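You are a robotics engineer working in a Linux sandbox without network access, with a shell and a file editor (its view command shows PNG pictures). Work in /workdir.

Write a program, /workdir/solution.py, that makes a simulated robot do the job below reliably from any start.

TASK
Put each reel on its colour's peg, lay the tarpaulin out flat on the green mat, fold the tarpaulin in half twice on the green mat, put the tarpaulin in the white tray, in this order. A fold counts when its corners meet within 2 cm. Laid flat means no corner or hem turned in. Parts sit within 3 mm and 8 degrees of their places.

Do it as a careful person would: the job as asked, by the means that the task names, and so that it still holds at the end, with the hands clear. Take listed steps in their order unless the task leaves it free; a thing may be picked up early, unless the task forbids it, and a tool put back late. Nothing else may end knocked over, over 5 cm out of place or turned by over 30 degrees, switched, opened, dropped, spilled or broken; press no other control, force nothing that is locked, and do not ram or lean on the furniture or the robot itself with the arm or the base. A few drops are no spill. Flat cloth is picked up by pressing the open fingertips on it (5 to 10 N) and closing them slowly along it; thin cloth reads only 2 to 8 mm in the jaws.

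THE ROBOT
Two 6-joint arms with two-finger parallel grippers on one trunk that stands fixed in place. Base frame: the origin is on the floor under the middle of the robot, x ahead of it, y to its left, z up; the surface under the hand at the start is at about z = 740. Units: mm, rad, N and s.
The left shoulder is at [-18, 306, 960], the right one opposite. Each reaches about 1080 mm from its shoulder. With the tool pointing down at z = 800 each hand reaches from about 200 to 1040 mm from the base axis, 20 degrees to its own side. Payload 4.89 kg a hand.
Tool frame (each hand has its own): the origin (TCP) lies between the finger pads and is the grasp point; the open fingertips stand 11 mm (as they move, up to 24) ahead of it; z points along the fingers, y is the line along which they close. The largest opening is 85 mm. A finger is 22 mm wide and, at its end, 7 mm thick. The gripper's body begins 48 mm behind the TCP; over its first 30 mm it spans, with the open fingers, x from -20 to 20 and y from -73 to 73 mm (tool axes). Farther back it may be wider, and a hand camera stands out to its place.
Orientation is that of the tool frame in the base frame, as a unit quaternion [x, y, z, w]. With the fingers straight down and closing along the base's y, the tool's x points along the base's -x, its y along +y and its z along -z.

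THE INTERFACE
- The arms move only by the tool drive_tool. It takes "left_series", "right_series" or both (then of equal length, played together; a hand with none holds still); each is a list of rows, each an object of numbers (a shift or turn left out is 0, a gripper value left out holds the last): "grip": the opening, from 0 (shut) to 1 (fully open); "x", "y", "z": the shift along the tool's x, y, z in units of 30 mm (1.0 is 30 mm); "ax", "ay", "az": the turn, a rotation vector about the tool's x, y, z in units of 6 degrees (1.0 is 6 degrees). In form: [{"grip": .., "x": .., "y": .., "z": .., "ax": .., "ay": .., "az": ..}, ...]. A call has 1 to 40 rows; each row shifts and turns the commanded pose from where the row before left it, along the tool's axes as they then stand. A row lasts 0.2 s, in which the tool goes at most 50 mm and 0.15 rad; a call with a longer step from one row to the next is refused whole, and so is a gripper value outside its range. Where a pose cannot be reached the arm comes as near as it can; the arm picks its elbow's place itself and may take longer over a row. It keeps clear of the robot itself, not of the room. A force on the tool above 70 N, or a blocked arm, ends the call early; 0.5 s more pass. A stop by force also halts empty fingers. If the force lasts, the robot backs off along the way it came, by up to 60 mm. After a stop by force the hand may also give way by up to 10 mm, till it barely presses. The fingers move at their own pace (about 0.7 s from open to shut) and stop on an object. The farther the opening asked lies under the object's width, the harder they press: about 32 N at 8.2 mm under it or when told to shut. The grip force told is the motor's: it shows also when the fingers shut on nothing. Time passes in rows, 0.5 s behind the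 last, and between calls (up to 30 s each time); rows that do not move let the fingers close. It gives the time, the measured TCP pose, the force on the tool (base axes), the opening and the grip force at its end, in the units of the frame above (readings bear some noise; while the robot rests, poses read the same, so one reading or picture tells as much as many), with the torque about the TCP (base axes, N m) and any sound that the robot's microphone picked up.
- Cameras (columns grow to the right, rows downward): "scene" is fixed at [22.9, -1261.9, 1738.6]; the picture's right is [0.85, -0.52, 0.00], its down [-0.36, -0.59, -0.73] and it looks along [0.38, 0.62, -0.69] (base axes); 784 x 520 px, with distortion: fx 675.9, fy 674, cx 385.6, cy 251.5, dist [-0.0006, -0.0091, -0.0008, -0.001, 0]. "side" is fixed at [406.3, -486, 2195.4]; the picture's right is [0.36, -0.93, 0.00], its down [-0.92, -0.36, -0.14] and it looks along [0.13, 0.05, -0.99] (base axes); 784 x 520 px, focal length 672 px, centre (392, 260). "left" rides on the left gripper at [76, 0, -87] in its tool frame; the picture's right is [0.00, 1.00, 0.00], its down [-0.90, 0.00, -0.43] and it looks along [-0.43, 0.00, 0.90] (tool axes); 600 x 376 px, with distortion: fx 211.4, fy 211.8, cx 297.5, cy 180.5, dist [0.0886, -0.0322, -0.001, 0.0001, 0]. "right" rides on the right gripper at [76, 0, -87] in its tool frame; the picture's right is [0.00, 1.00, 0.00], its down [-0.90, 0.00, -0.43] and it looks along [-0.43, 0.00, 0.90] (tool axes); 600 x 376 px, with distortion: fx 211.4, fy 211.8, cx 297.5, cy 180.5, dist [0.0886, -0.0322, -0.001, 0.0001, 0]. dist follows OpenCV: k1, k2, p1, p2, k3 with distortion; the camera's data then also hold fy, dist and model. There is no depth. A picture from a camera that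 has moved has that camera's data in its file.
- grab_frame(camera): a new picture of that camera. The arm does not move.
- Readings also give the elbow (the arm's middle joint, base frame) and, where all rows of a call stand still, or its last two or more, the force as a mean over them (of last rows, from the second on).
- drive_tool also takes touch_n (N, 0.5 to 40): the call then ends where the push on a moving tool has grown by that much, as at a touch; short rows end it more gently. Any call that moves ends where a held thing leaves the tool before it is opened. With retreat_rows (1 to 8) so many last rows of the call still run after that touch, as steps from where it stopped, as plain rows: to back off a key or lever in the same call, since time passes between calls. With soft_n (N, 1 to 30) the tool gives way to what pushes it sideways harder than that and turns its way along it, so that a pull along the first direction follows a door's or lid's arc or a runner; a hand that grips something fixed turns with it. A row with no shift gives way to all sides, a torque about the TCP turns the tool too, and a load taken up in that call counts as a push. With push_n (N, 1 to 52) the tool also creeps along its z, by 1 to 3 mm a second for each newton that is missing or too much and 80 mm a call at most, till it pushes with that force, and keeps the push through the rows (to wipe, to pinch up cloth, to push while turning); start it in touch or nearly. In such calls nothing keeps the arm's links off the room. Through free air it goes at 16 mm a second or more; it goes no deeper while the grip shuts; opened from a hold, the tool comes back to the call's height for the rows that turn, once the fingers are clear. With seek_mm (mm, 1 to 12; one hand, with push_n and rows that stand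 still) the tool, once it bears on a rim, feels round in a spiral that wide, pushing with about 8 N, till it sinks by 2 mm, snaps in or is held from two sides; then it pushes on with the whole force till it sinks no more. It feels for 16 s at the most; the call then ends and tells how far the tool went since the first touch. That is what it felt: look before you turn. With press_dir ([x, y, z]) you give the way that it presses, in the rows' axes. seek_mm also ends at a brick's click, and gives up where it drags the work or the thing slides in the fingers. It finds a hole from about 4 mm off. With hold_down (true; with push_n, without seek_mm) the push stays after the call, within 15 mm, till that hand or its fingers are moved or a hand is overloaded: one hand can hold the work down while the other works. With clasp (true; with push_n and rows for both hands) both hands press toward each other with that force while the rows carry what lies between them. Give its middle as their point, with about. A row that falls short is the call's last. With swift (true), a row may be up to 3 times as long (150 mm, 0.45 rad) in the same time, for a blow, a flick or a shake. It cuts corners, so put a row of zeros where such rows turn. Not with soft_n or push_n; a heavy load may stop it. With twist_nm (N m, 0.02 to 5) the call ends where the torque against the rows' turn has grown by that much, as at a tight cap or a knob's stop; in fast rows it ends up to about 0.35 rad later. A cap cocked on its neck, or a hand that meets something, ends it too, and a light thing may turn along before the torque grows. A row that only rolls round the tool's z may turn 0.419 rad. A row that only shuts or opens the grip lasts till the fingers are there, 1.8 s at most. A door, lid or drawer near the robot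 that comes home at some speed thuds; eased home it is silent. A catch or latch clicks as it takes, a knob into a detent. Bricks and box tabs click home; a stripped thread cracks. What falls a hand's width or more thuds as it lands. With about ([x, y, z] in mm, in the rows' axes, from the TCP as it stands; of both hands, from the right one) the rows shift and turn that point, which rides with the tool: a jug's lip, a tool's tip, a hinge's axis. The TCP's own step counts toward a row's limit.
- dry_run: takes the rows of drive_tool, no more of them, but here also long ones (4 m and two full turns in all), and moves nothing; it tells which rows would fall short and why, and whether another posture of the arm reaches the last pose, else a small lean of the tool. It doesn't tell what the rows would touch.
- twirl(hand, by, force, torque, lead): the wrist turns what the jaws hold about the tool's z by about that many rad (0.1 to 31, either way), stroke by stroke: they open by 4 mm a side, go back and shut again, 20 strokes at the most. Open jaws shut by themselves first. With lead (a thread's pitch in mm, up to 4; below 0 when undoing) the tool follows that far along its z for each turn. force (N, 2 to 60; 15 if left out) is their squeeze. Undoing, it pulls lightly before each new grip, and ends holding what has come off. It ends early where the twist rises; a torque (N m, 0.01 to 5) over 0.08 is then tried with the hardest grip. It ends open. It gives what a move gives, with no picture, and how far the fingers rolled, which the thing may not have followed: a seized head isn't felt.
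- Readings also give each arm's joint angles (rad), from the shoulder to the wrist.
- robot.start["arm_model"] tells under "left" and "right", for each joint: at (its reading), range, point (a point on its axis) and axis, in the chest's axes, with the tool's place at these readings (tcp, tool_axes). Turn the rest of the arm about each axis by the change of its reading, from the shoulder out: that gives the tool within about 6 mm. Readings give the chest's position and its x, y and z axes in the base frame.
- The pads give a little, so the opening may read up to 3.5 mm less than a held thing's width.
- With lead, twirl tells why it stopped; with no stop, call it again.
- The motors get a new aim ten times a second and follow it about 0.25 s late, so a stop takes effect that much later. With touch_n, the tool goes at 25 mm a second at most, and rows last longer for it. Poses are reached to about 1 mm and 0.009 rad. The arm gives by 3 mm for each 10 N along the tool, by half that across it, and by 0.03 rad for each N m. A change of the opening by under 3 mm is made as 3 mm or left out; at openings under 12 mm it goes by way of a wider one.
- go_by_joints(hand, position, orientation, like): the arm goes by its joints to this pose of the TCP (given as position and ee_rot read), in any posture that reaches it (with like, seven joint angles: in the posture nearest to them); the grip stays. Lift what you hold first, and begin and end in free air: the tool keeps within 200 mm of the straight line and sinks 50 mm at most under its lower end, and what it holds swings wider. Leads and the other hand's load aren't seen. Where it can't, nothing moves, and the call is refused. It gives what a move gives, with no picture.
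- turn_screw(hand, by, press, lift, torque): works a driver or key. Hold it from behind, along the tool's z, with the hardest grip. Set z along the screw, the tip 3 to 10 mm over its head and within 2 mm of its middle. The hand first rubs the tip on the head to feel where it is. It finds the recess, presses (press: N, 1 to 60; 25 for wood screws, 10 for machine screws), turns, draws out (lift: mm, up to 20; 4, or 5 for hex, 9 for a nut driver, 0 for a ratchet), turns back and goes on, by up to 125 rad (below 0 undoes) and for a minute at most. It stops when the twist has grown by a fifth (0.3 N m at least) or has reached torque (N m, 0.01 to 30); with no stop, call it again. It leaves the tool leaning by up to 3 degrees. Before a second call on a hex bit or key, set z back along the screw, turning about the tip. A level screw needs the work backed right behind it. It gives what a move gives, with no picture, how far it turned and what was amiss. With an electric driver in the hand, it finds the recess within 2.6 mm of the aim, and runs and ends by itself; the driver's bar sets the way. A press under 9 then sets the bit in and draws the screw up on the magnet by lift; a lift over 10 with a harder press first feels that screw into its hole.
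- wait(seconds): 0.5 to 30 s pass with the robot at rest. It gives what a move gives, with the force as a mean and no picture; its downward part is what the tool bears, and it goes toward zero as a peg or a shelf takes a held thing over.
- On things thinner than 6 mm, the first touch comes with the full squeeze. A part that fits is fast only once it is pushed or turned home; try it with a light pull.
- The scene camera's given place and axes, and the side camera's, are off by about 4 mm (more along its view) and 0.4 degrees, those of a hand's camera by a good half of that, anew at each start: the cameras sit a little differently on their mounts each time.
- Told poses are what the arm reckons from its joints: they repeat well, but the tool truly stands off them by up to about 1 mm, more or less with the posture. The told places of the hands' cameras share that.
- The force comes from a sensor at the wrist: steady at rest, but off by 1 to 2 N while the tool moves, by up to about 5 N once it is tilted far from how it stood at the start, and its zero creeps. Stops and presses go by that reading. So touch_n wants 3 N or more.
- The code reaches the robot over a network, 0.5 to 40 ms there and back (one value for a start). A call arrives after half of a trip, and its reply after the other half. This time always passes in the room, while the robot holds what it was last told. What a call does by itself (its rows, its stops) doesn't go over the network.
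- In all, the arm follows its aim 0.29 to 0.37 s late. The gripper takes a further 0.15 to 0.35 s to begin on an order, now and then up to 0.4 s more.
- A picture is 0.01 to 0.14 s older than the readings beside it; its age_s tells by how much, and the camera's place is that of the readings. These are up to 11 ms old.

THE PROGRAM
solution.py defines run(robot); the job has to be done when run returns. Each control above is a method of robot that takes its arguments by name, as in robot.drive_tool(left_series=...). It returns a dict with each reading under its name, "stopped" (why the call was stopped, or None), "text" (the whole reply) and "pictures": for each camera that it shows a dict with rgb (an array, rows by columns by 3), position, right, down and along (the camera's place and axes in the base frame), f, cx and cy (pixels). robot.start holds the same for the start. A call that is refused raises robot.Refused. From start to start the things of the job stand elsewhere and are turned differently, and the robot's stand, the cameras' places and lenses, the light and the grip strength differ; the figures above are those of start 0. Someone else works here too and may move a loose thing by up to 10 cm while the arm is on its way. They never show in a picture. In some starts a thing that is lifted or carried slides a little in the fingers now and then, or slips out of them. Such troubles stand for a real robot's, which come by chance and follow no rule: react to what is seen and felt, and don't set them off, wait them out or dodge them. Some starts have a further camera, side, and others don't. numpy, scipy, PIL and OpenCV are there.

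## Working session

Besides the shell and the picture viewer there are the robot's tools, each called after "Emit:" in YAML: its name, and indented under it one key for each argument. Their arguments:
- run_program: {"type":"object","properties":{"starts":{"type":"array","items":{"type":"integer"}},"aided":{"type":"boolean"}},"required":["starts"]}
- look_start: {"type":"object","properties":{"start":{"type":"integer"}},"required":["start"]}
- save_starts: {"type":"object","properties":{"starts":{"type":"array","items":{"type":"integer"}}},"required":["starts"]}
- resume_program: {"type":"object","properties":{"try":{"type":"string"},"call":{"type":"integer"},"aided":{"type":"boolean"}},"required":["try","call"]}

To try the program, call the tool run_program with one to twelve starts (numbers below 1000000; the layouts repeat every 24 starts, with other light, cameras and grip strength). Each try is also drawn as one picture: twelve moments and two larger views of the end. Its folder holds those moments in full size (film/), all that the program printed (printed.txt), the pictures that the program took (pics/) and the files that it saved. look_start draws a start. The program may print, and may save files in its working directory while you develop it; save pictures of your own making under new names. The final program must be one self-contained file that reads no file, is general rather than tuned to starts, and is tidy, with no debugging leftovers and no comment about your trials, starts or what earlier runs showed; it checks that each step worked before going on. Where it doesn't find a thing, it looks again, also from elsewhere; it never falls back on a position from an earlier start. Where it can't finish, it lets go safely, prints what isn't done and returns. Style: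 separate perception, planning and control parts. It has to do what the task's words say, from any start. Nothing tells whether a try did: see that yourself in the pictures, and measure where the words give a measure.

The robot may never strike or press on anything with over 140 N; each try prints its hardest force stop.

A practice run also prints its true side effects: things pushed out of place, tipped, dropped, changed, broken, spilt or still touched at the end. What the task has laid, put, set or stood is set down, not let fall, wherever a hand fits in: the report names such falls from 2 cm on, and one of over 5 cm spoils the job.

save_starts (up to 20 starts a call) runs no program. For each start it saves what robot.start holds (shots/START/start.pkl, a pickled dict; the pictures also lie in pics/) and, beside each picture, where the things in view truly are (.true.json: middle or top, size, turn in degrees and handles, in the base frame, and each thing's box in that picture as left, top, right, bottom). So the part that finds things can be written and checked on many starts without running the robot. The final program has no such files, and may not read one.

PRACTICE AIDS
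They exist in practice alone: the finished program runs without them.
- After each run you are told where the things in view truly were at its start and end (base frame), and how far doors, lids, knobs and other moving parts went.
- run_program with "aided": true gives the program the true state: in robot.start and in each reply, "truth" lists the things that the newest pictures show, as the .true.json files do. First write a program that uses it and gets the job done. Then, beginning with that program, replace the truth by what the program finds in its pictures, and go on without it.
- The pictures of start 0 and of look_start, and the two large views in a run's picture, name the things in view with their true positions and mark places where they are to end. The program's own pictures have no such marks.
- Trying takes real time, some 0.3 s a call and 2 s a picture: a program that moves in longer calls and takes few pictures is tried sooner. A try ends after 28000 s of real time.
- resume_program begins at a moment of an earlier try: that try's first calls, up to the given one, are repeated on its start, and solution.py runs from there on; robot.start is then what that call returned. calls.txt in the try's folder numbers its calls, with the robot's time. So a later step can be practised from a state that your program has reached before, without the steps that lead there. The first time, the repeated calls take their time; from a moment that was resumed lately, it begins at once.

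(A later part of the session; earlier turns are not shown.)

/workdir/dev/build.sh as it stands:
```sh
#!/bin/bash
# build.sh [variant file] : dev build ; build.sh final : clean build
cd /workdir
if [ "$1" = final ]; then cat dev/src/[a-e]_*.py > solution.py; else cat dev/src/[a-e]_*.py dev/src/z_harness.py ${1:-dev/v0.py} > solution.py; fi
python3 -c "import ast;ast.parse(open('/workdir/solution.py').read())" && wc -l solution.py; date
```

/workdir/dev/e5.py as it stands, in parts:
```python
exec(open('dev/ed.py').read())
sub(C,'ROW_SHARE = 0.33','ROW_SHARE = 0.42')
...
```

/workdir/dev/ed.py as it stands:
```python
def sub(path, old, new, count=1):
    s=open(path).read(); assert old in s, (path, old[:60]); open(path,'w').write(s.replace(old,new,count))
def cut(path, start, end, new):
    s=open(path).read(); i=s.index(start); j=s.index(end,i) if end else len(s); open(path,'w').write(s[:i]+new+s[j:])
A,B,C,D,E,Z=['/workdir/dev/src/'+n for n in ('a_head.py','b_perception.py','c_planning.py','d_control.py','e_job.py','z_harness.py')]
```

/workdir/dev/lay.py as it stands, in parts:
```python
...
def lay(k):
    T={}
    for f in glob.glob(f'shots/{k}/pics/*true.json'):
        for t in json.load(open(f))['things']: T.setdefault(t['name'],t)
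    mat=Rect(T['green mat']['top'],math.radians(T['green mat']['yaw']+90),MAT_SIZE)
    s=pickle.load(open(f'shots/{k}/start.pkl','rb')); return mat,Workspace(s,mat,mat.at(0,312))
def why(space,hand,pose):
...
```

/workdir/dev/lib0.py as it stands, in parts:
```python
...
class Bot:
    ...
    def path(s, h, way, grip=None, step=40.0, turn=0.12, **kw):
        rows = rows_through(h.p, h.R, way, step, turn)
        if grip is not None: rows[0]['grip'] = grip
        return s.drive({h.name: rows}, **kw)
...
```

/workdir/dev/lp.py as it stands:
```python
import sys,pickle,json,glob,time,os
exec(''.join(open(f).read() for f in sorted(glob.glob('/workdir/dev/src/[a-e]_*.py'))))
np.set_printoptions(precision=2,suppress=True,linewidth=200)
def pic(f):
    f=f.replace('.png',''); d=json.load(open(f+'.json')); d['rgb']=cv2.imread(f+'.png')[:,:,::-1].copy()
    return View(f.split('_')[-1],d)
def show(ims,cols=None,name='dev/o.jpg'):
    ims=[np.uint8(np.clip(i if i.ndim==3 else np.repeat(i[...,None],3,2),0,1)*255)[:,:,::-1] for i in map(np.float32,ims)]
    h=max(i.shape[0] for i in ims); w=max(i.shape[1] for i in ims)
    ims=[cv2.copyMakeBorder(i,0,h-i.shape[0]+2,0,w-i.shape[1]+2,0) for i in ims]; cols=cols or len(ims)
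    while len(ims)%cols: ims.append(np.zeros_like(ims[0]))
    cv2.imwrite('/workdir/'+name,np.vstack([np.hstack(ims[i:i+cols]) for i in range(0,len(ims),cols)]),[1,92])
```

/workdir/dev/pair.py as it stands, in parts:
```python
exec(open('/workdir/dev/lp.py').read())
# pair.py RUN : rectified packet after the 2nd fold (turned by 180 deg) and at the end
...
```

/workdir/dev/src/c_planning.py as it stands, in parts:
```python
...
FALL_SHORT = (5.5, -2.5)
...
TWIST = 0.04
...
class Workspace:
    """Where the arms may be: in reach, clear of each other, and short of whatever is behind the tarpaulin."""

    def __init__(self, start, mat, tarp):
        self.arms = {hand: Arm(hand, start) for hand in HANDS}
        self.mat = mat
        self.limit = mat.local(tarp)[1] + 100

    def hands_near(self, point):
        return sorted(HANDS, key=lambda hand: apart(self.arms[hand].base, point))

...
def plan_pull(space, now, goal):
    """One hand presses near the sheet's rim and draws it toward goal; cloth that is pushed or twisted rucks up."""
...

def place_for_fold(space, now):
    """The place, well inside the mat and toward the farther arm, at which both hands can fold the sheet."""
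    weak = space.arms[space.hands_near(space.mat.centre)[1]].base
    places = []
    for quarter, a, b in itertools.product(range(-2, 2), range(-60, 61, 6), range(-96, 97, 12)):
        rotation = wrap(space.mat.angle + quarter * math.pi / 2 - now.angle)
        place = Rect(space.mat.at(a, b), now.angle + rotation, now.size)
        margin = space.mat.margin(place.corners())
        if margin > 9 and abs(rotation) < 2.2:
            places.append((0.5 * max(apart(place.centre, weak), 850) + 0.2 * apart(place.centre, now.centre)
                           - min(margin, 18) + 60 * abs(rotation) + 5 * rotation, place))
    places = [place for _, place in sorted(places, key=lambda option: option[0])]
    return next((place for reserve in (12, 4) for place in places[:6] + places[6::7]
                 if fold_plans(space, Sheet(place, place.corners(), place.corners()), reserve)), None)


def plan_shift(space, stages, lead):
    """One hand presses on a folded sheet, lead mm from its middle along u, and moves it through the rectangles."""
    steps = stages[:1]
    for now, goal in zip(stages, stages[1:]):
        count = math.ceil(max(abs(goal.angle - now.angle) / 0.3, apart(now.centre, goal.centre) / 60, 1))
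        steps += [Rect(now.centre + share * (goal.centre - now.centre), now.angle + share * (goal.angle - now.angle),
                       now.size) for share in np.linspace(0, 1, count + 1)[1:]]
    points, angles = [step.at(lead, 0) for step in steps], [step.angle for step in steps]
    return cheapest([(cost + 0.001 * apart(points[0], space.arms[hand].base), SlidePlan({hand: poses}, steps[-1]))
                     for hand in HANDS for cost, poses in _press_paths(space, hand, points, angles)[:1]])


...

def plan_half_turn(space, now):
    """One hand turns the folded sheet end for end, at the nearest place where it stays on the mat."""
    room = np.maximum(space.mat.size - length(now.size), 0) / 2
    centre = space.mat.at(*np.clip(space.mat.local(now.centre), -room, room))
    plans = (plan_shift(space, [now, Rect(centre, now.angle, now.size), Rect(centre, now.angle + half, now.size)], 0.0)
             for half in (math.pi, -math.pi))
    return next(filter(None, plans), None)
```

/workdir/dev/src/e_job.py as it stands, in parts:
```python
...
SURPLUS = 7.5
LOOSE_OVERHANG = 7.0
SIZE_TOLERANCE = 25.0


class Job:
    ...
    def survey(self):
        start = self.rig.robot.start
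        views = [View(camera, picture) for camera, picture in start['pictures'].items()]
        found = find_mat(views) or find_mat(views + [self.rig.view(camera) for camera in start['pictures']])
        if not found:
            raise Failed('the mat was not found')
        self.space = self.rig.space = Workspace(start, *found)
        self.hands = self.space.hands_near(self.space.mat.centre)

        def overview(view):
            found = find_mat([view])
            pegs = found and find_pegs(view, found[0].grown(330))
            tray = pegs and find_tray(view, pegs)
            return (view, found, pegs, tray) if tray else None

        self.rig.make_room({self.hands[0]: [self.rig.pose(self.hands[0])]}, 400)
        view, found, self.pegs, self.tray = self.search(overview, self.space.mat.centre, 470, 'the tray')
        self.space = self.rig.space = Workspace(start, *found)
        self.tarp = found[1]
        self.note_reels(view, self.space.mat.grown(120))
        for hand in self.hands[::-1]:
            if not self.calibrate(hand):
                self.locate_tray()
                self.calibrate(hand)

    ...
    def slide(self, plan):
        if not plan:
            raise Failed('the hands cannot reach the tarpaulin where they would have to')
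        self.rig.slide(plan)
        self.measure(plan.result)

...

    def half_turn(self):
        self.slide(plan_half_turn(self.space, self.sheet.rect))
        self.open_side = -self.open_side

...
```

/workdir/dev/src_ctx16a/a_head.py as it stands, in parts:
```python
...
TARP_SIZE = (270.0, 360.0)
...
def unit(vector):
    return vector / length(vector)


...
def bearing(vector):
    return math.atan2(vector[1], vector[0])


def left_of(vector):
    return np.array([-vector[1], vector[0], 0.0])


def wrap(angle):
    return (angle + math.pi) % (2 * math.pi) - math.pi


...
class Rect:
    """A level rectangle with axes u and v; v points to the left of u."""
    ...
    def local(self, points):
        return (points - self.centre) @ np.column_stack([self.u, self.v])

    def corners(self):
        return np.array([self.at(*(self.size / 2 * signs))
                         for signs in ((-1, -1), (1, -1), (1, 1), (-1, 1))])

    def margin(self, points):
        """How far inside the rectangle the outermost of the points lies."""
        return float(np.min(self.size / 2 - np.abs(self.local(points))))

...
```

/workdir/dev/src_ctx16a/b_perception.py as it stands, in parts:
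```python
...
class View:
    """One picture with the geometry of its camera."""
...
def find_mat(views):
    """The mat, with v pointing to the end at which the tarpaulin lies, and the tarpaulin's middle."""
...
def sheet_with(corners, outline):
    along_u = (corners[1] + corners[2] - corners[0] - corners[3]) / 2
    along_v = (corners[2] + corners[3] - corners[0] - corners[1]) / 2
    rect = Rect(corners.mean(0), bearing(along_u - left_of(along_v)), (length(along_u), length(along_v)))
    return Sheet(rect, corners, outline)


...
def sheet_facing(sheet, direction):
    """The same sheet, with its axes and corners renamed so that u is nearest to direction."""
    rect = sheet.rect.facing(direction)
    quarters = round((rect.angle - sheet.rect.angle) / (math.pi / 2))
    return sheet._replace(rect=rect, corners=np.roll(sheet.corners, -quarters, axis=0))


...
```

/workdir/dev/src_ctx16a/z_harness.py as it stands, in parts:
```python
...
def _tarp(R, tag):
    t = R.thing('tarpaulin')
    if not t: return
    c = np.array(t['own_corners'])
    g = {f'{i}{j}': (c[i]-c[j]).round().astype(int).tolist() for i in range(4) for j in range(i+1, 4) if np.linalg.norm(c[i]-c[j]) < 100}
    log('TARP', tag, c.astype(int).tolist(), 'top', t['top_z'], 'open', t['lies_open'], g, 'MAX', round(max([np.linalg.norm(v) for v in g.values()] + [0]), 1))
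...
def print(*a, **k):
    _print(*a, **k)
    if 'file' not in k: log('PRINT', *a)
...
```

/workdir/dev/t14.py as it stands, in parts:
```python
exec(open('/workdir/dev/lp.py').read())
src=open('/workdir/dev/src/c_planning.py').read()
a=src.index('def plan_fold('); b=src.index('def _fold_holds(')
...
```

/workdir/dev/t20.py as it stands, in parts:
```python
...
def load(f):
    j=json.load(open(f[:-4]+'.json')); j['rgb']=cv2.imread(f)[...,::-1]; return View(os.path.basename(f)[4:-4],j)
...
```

```bash
cd /workdir && python3 dev/gaps.py 061 062 063 | grep "start972\|start960\|start984\|start1008\|start1032" | cut -c1-150; cat > dev/t50.py <<'EOF'
exec(open('/workdir/dev/lp.py').read())
import re
src=open('dev/src/c_planning.py').read()
i=src.index('def place_for_fold'); j=src.index('def plan_shift')
exec(src[i:j].replace('def place_for_fold(space, now)','def pff(space, now, sense)').replace('+ 5 * rotation','- 40 * sense * rotation'))
from multiprocessing import Pool
def one(k):
    st=pickle.load(open(f'shots/{k}/start.pkl','rb'))
    T=json.load(open(sorted(glob.glob(f'shots/{k}/pics/*scene.true.json'))[0]))
    T=T['things'] if isinstance(T,dict) else T
    t=next(x for x in T if x['name']=='tarpaulin'); c=np.array(t['own_corners'],float)
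    found=find_mat([View(cam,p) for cam,p in st['pictures'].items()])
    sp=Workspace(st,*found); mat=sp.mat
    c=c[np.argsort(mat.local(c)[:,1])[:2]]; c=c[np.argsort(-mat.local(c)[:,0])]; c[:,2]=0
    inward=left_of(unit(c[0]-c[1])); rect=Rect((c[0]+c[1]+inward*270)/2,bearing(inward),TARP_SIZE)
    weak=sp.arms[sp.hands_near(mat.centre)[1]].base
    s=f'{k} start {mat.local(rect.centre).round()} {math.degrees(wrap(rect.angle-mat.angle)):.0f} weakv {mat.local(weak)[1]:.0f}'
    for sense in (-1,1):
        pl=pff(sp,rect,sense); p=pl and plan_pull(sp,rect,pl)
        if not p: s+=' | none'; continue
        (h,q),=p.paths.items()
        s+=f' | rot {math.degrees(pl.angle-rect.angle):.0f} {h[0]} spot {mat.local(q[0].p).round()} umin {min(mat.local(x.p)[0] for x in q):.0f} err {np.linalg.norm(p.result.corners()-pl.corners(),axis=1).max():.0f} marg {mat.margin(p.result.corners()):.0f}'
    return s
ks=[k for k in range(24) if os.path.exists(f'shots/{k}/start.pkl')]
with Pool(6) as P:
    for s in P.map(one,ks): print(s)
EOF
python3 dev/t50.py
```

```text
start1008 f1  14.1 f2  18.6 17.8 16.0 [1, 7, 1, -10] [-3, 4, -8, 7] -> [0, 1, -8, 8] [-1, -8, 4, 4] top 765.0 holds ['T', 'T'] offs 3 dry 4 ['Done.']
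start1032 f1  14.1 f2  15.3 15.9 19.3 [-1, 2, 2, -2] [-4, -1, 8, -4] -> [-6, -4, 11, -2] [-2, -2, 0, 5] top 764.0 holds ['T', 'T'] offs 1 dry 4 ['Done
start960 f1  14.1 f2  14.2 15.3 16.3 [-6, -2, 4, 2] [-1, 1, -7, 7] -> [1, -1, -8, 8] [1, -1, 2, -1] top 763.0 holds ['T', 'T'] offs 1 dry 4 ['Done.']
start972 f1  11.9 f2  11.2 10.4 14.9 14.5 [1, 4, -7, 1] [-2, 0, 2, 0] -> [2, 4, -10, 4] [-1, 1, 3, -2] top 766.0 holds ['T', 'T'] offs 3 dry 4 ['Done.
start984 f1  13.1 f2  15.3 15.3 17.0 [-2, 2, 1, 0] [-4, -2, 8, -4] -> [-4, -4, 11, -3] [-1, -3, 0, 4] top 762.0 holds ['T', 'T'] offs 2 dry 4 ['Done.'
start960 f1  13.0 f2  13.3 13.0 15.3 [-4, -2, 3, 2] [-2, 2, 6, -6] -> [0, 0, 8, -8] [0, 0, -2, 1] top 764.0 holds ['T', 'T'] offs 3 dry 4 ['Done.']
start972 f1  10.0 f2  11.0 11.6 12.1 15.0 [0, 2, -4, 4] [-4, -2, 5, 2] -> [3, 4, -5, -3] [-4, -2, 6, 0] top 761.0 holds ['T', 'T'] offs 2 dry 4 ['Done
start984 f1  13.2 f2  16.6 15.8 17.9 [0, 2, 0, -1] [-4, -2, 10, -4] -> [-5, -5, 11, -2] [-1, -3, -1, 4] top 763.0 holds ['T', 'T'] offs 3 dry 4 ['Done
start960 f1  13.1 f2  13.0 13.0 16.5 [-4, 0, 2, 2] [0, 2, 6, -8] -> [0, -2, 8, -8] [-2, -4, 0, 4] top 763.0 holds ['T', 'T'] offs 1 dry 4 ['Done.']
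0 start [ 30. 335.] 90 weakv 204 | rot -90 r spot [176. 233.] umin -119 err 0 marg 12 | rot 90 r spot [176. 233.] umin -119 err 450 marg 12
1 start [-20. 344.] 92 weakv -598 | rot -92 l spot [129. 248.] umin -113 err 0 marg 18 | rot 88 l spot [129. 248.] umin -113 err 450 marg 18
2 start [-39. 339.] 87 weakv -656 | rot -87 l spot [102. 231.] umin -113 err 0 marg 18 | rot 93 l spot [102. 231.] umin -113 err 450 marg 18
3 start [-32. 339.] 90 weakv -656 | rot -90 l spot [114. 239.] umin -113 err 0 marg 18 | rot 90 l spot [114. 239.] umin -113 err 450 marg 18
4 start [ -2. 328.] 91 weakv -705 | rot -91 l spot [145. 229.] umin -113 err 0 marg 18 | rot 89 l spot [145. 229.] umin -113 err 450 marg 18
5 start [  6. 340.] 92 weakv -698 | rot -92 l spot [155. 243.] umin -113 err 0 marg 18 | rot 88 l spot [155. 243.] umin -113 err 450 marg 18
6 start [  2. 319.] 90 weakv -659 | rot -90 l spot [148. 219.] umin -113 err 0 marg 18 | rot 90 l spot [148. 219.] umin -113 err 450 marg 18
7 start [ 37. 337.] 93 weakv -605 | rot -93 l spot [188. 243.] umin -113 err 0 marg 18 | rot 87 l spot [188. 243.] umin -113 err 450 marg 18
8 start [-48. 347.] 89 weakv -554 | rot -89 l spot [ 96. 243.] umin -113 err 0 marg 18 | rot 91 l spot [ 96. 243.] umin -113 err 450 marg 18
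9 start [-50. 325.] 88 weakv -560 | rot -88 l spot [ 93. 220.] umin -113 err 0 marg 18 | rot 92 l spot [ 93. 220.] umin -113 err 450 marg 18
10 start [  7. 344.] 91 weakv -605 | rot -91 l spot [154. 245.] umin -113 err 0 marg 18 | rot 89 l spot [154. 245.] umin -113 err 450 marg 18
11 start [ 46. 318.] 89 weakv -659 | rot -89 l spot [186. 215.] umin -113 err 0 marg 18 | rot 91 l spot [186. 215.] umin -113 err 450 marg 18
12 start [-48. 319.] 100 weakv -659 | rot -100 l spot [-175.  194.] umin -175 err 451 marg 19 | rot 80 l spot [-175.  194.] umin -175 err 1 marg 19
13 start [ 24. 328.] 88 weakv -602 | rot -88 l spot [167. 222.] umin -101 err 0 marg 25 | rot 92 l spot [167. 222.] umin -101 err 450 marg 25
14 start [-44. 345.] 90 weakv -551 | rot -90 l spot [102. 244.] umin -113 err 0 marg 18 | rot 90 l spot [102. 244.] umin -113 err 450 marg 18
15 start [ 17. 345.] 89 weakv -644 | rot -89 l spot [162. 242.] umin -113 err 0 marg 18 | rot 91 l spot [162. 242.] umin -113 err 450 marg 18
16 start [ -1. 343.] 91 weakv -557 | rot -91 l spot [146. 244.] umin -113 err 0 marg 18 | rot 89 l spot [146. 244.] umin -113 err 450 marg 18
17 start [ 17. 329.] 92 weakv -704 | rot -92 l spot [166. 233.] umin -113 err 0 marg 18 | rot 88 l spot [166. 233.] umin -113 err 450 marg 18
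18 start [ 58. 328.] 82 weakv -551 | rot -82 l spot [189. 208.] umin -107 err 0 marg 24 | rot 98 l spot [189. 208.] umin -107 err 450 marg 24
19 start [  5. 332.] 89 weakv -557 | rot -89 l spot [150. 229.] umin -95 err 0 marg 24 | rot 91 l spot [150. 229.] umin -95 err 450 marg 24
20 start [  6. 344.] 89 weakv -605 | rot -89 l spot [150. 240.] umin -113 err 0 marg 18 | rot 91 l spot [150. 240.] umin -113 err 450 marg 18
21 start [-52. 328.] 90 weakv -602 | rot -90 l spot [ 94. 226.] umin -113 err 0 marg 18 | rot 90 l spot [ 94. 226.] umin -113 err 450 marg 18
22 start [ 28. 346.] 91 weakv -602 | rot -91 l spot [176. 247.] umin -101 err 0 marg 25 | rot 89 l spot [176. 247.] umin -101 err 450 marg 25
23 start [ 23. 344.] 87 weakv -653 | rot -87 l spot [160. 237.] umin -113 err 0 marg 18 | rot 93 l spot [160. 237.] umin -113 err 450 marg 18
```

```bash
cd /workdir && python3 - <<'EOF'
s=open('dev/t50.py').read()
s=s.replace("from multiprocessing import Pool","i=src.index('def plan_pull'); j=src.index('def slack')\nexec(src[i:j].replace('(-math.pi, 0, math.pi)','(0,)'))\nfrom multiprocessing import Pool")
s=s.replace("for sense in (-1,1):","for sense in (1,):").replace("""marg {mat.margin(p.result.corners()):.0f}'""","""marg {mat.margin(p.result.corners()):.0f} path {[mat.local(x.p).round().astype(int).tolist() for x in q[::3]]} lean {np.degrees(np.arccos(-q[0].R[2,2])):.0f}'""")
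open('dev/t50.py','w').write(s)
EOF
python3 dev/t50.py | sed 's/weakv//; s/spot.*umin/umin/'
```

```text
0 start [ 30. 335.] 90  204 | rot 90 r umin -124 err 1 marg 12 path [[-116, 336], [-96, 154], [-71, -95], [-18, -134]] lean 0
1 start [-20. 344.] 92  -598 | rot 88 l umin -171 err 1 marg 17 path [[-166, 331], [-166, 331], [-28, 26], [-3, -146]] lean 23
2 start [-39. 339.] 87  -656 | rot 93 l umin -189 err 1 marg 17 path [[-185, 337], [-189, 320], [-5, 9], [-3, -146]] lean 23
3 start [-32. 339.] 90  -656 | rot 90 l umin -189 err 1 marg 17 path [[-183, 338], [-183, 338], [-24, 12], [-12, -150]] lean 11
4 start [ -2. 328.] 91  -705 | rot 89 l umin -159 err 1 marg 17 path [[-148, 322], [-148, 322], [-66, 41], [-8, -146]] lean 11
5 start [  6. 340.] 92  -698 | rot 88 l umin -151 err 1 marg 17 path [[-140, 331], [-69, 61], [-68, 32], [-8, -146]] lean 11
6 start [  2. 319.] 90  -659 | rot 90 l umin -149 err 0 marg 18 path [[-144, 310], [-68, 63], [-62, -65], [-3, -146]] lean 23
7 start [ 37. 337.] 93  -605 | rot 87 l umin -114 err 0 marg 18 path [[-108, 321], [-96, 169], [-63, -48], [-3, -146]] lean 23
8 start [-48. 347.] 89  -554 | rot 91 l umin -195 err 1 marg 17 path [[-194, 346], [-195, 338], [-8, 27], [-8, -146]] lean 11
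9 start [-50. 325.] 88  -560 | rot 92 l umin -198 err 1 marg 17 path [[-196, 321], [-198, 311], [-8, 10], [-4, -146]] lean 23
10 start [  7. 344.] 91  -605 | rot 89 l umin -143 err 4 marg 19 path [[-139, 334], [-71, 98], [-65, 23], [-3, -147]] lean 23
11 start [ 46. 318.] 89  -659 | rot 91 l umin -175 err 24 marg 19 path [[-97, 220], [-175, 159], [16, -162], [101, -146]] lean 11
12 start [-48. 319.] 100  -659 | rot 80 l umin -175 err 1 marg 19 path [[-175, 194], [-175, 194], [-18, -156], [90, -146]] lean 0
13 start [ 24. 328.] 88  -602 | rot 92 l umin -136 err 0 marg 25 path [[-122, 325], [-133, 274], [-53, 25], [9, -146]] lean 23
14 start [-44. 345.] 90  -551 | rot 90 r umin -190 err 1 marg 17 path [[-190, 341], [-190, 340], [-11, 24], [-8, -146]] lean 11
15 start [ 17. 345.] 89  -644 | rot 91 l umin -134 err 0 marg 18 path [[-129, 339], [-76, 120], [-63, -51], [-3, -146]] lean 23
16 start [ -1. 343.] 91  -557 | rot 89 l umin -161 err 1 marg 17 path [[-147, 333], [-147, 333], [-38, 18], [-3, -146]] lean 23
17 start [ 17. 329.] 92  -704 | rot 88 l umin -132 err 0 marg 18 path [[-129, 321], [-83, 121], [-67, -70], [-8, -146]] lean 11
18 start [ 58. 328.] 82  -551 | none
19 start [  5. 332.] 89  -557 | rot 91 l umin -152 err 13 marg 11 path [[-142, 233], [-152, 181], [17, -162], [113, -146]] lean 0
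20 start [  6. 344.] 89  -605 | rot 91 l umin -151 err 1 marg 17 path [[-140, 338], [-147, 310], [-64, 56], [-3, -146]] lean 23
21 start [-52. 328.] 90  -602 | rot 90 l umin -198 err 1 marg 17 path [[-198, 320], [-198, 318], [-4, 13], [-4, -146]] lean 23
22 start [ 28. 346.] 91  -602 | rot 89 l umin -122 err 0 marg 25 path [[-118, 335], [-88, 158], [-50, -11], [9, -146]] lean 23
23 start [ 23. 344.] 87  -653 | rot 93 l umin -136 err 1 marg 17 path [[-123, 342], [-72, 91], [-61, -63], [-3, -146]] lean 23
```

```bash
cd /workdir && cat > dev/_x.py <<'EOF'
exec(open('dev/ed.py').read())
sub(C, '''def plan_half_turn(space, now):
    """One hand turns the folded sheet end for end, at the nearest place where it stays on the mat."""
''', '''def plan_half_turn(space, now, sense):
    """One hand turns the folded sheet end for end, in this sense if it can, and where it stays on the mat."""
''')
sub(C, "for half in (math.pi, -math.pi))", "for half in (sense * math.pi, -sense * math.pi))")
sub(C, '''def plan_half_turn(''', '''def unskewing_sense(sheet):
    """The sense of turning that makes the sheet squarer: its far ends lag behind, which shears it a little."""
    corners = sheet.corners
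    skew = (corners[1] + corners[2] - corners[0] - corners[3]) @ (corners[2] + corners[3] - corners[0] - corners[1])
    return 1 if skew * (sheet.rect.size[1] - sheet.rect.size[0]) > 0 else -1


def plan_half_turn(''')
sub(E, '''    def half_turn(self):
        self.slide(plan_half_turn(self.space, self.sheet.rect))''', '''    def half_turn(self):
        self.slide(plan_half_turn(self.space, self.sheet.rect, unskewing_sense(self.sheet) if self.folds_done == 1 else SECOND))''')
sub(E, "LOOSE_OVERHANG = 7.0\n", "LOOSE_OVERHANG = 7.0\nSECOND = 1\n")
EOF
python3 dev/_x.py; cat > dev/v_turn.py <<'EOF'
import os as _os
def variant(k):
    n = int(_os.getcwd().split('start')[1])
    v = {'SECOND': (1, -1)[n % 2]}
    if n // 2 % 2: v.update(TWIST=0.03, FALL_SHORT=(6.5, -1.0))
    return v
EOF
dev/build.sh dev/v_turn.py; python3 - <<'EOF'
exec(open('/workdir/dev/lp.py').read())
for c in ([[551, 240], [548, 56], [824, 64], [828, 243]],[[556, 238], [561, 58], [839, 54], [832, 234]]):
    c=np.array([[*p,0] for p in c],float); s=sheet_with(c,c); print(unskewing_sense(s), unskewing_sense(sheet_facing(s,np.array([1,0,0]))))
EOF
```

```text
2085 solution.py
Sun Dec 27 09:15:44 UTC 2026
-1 -1
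1 1
```

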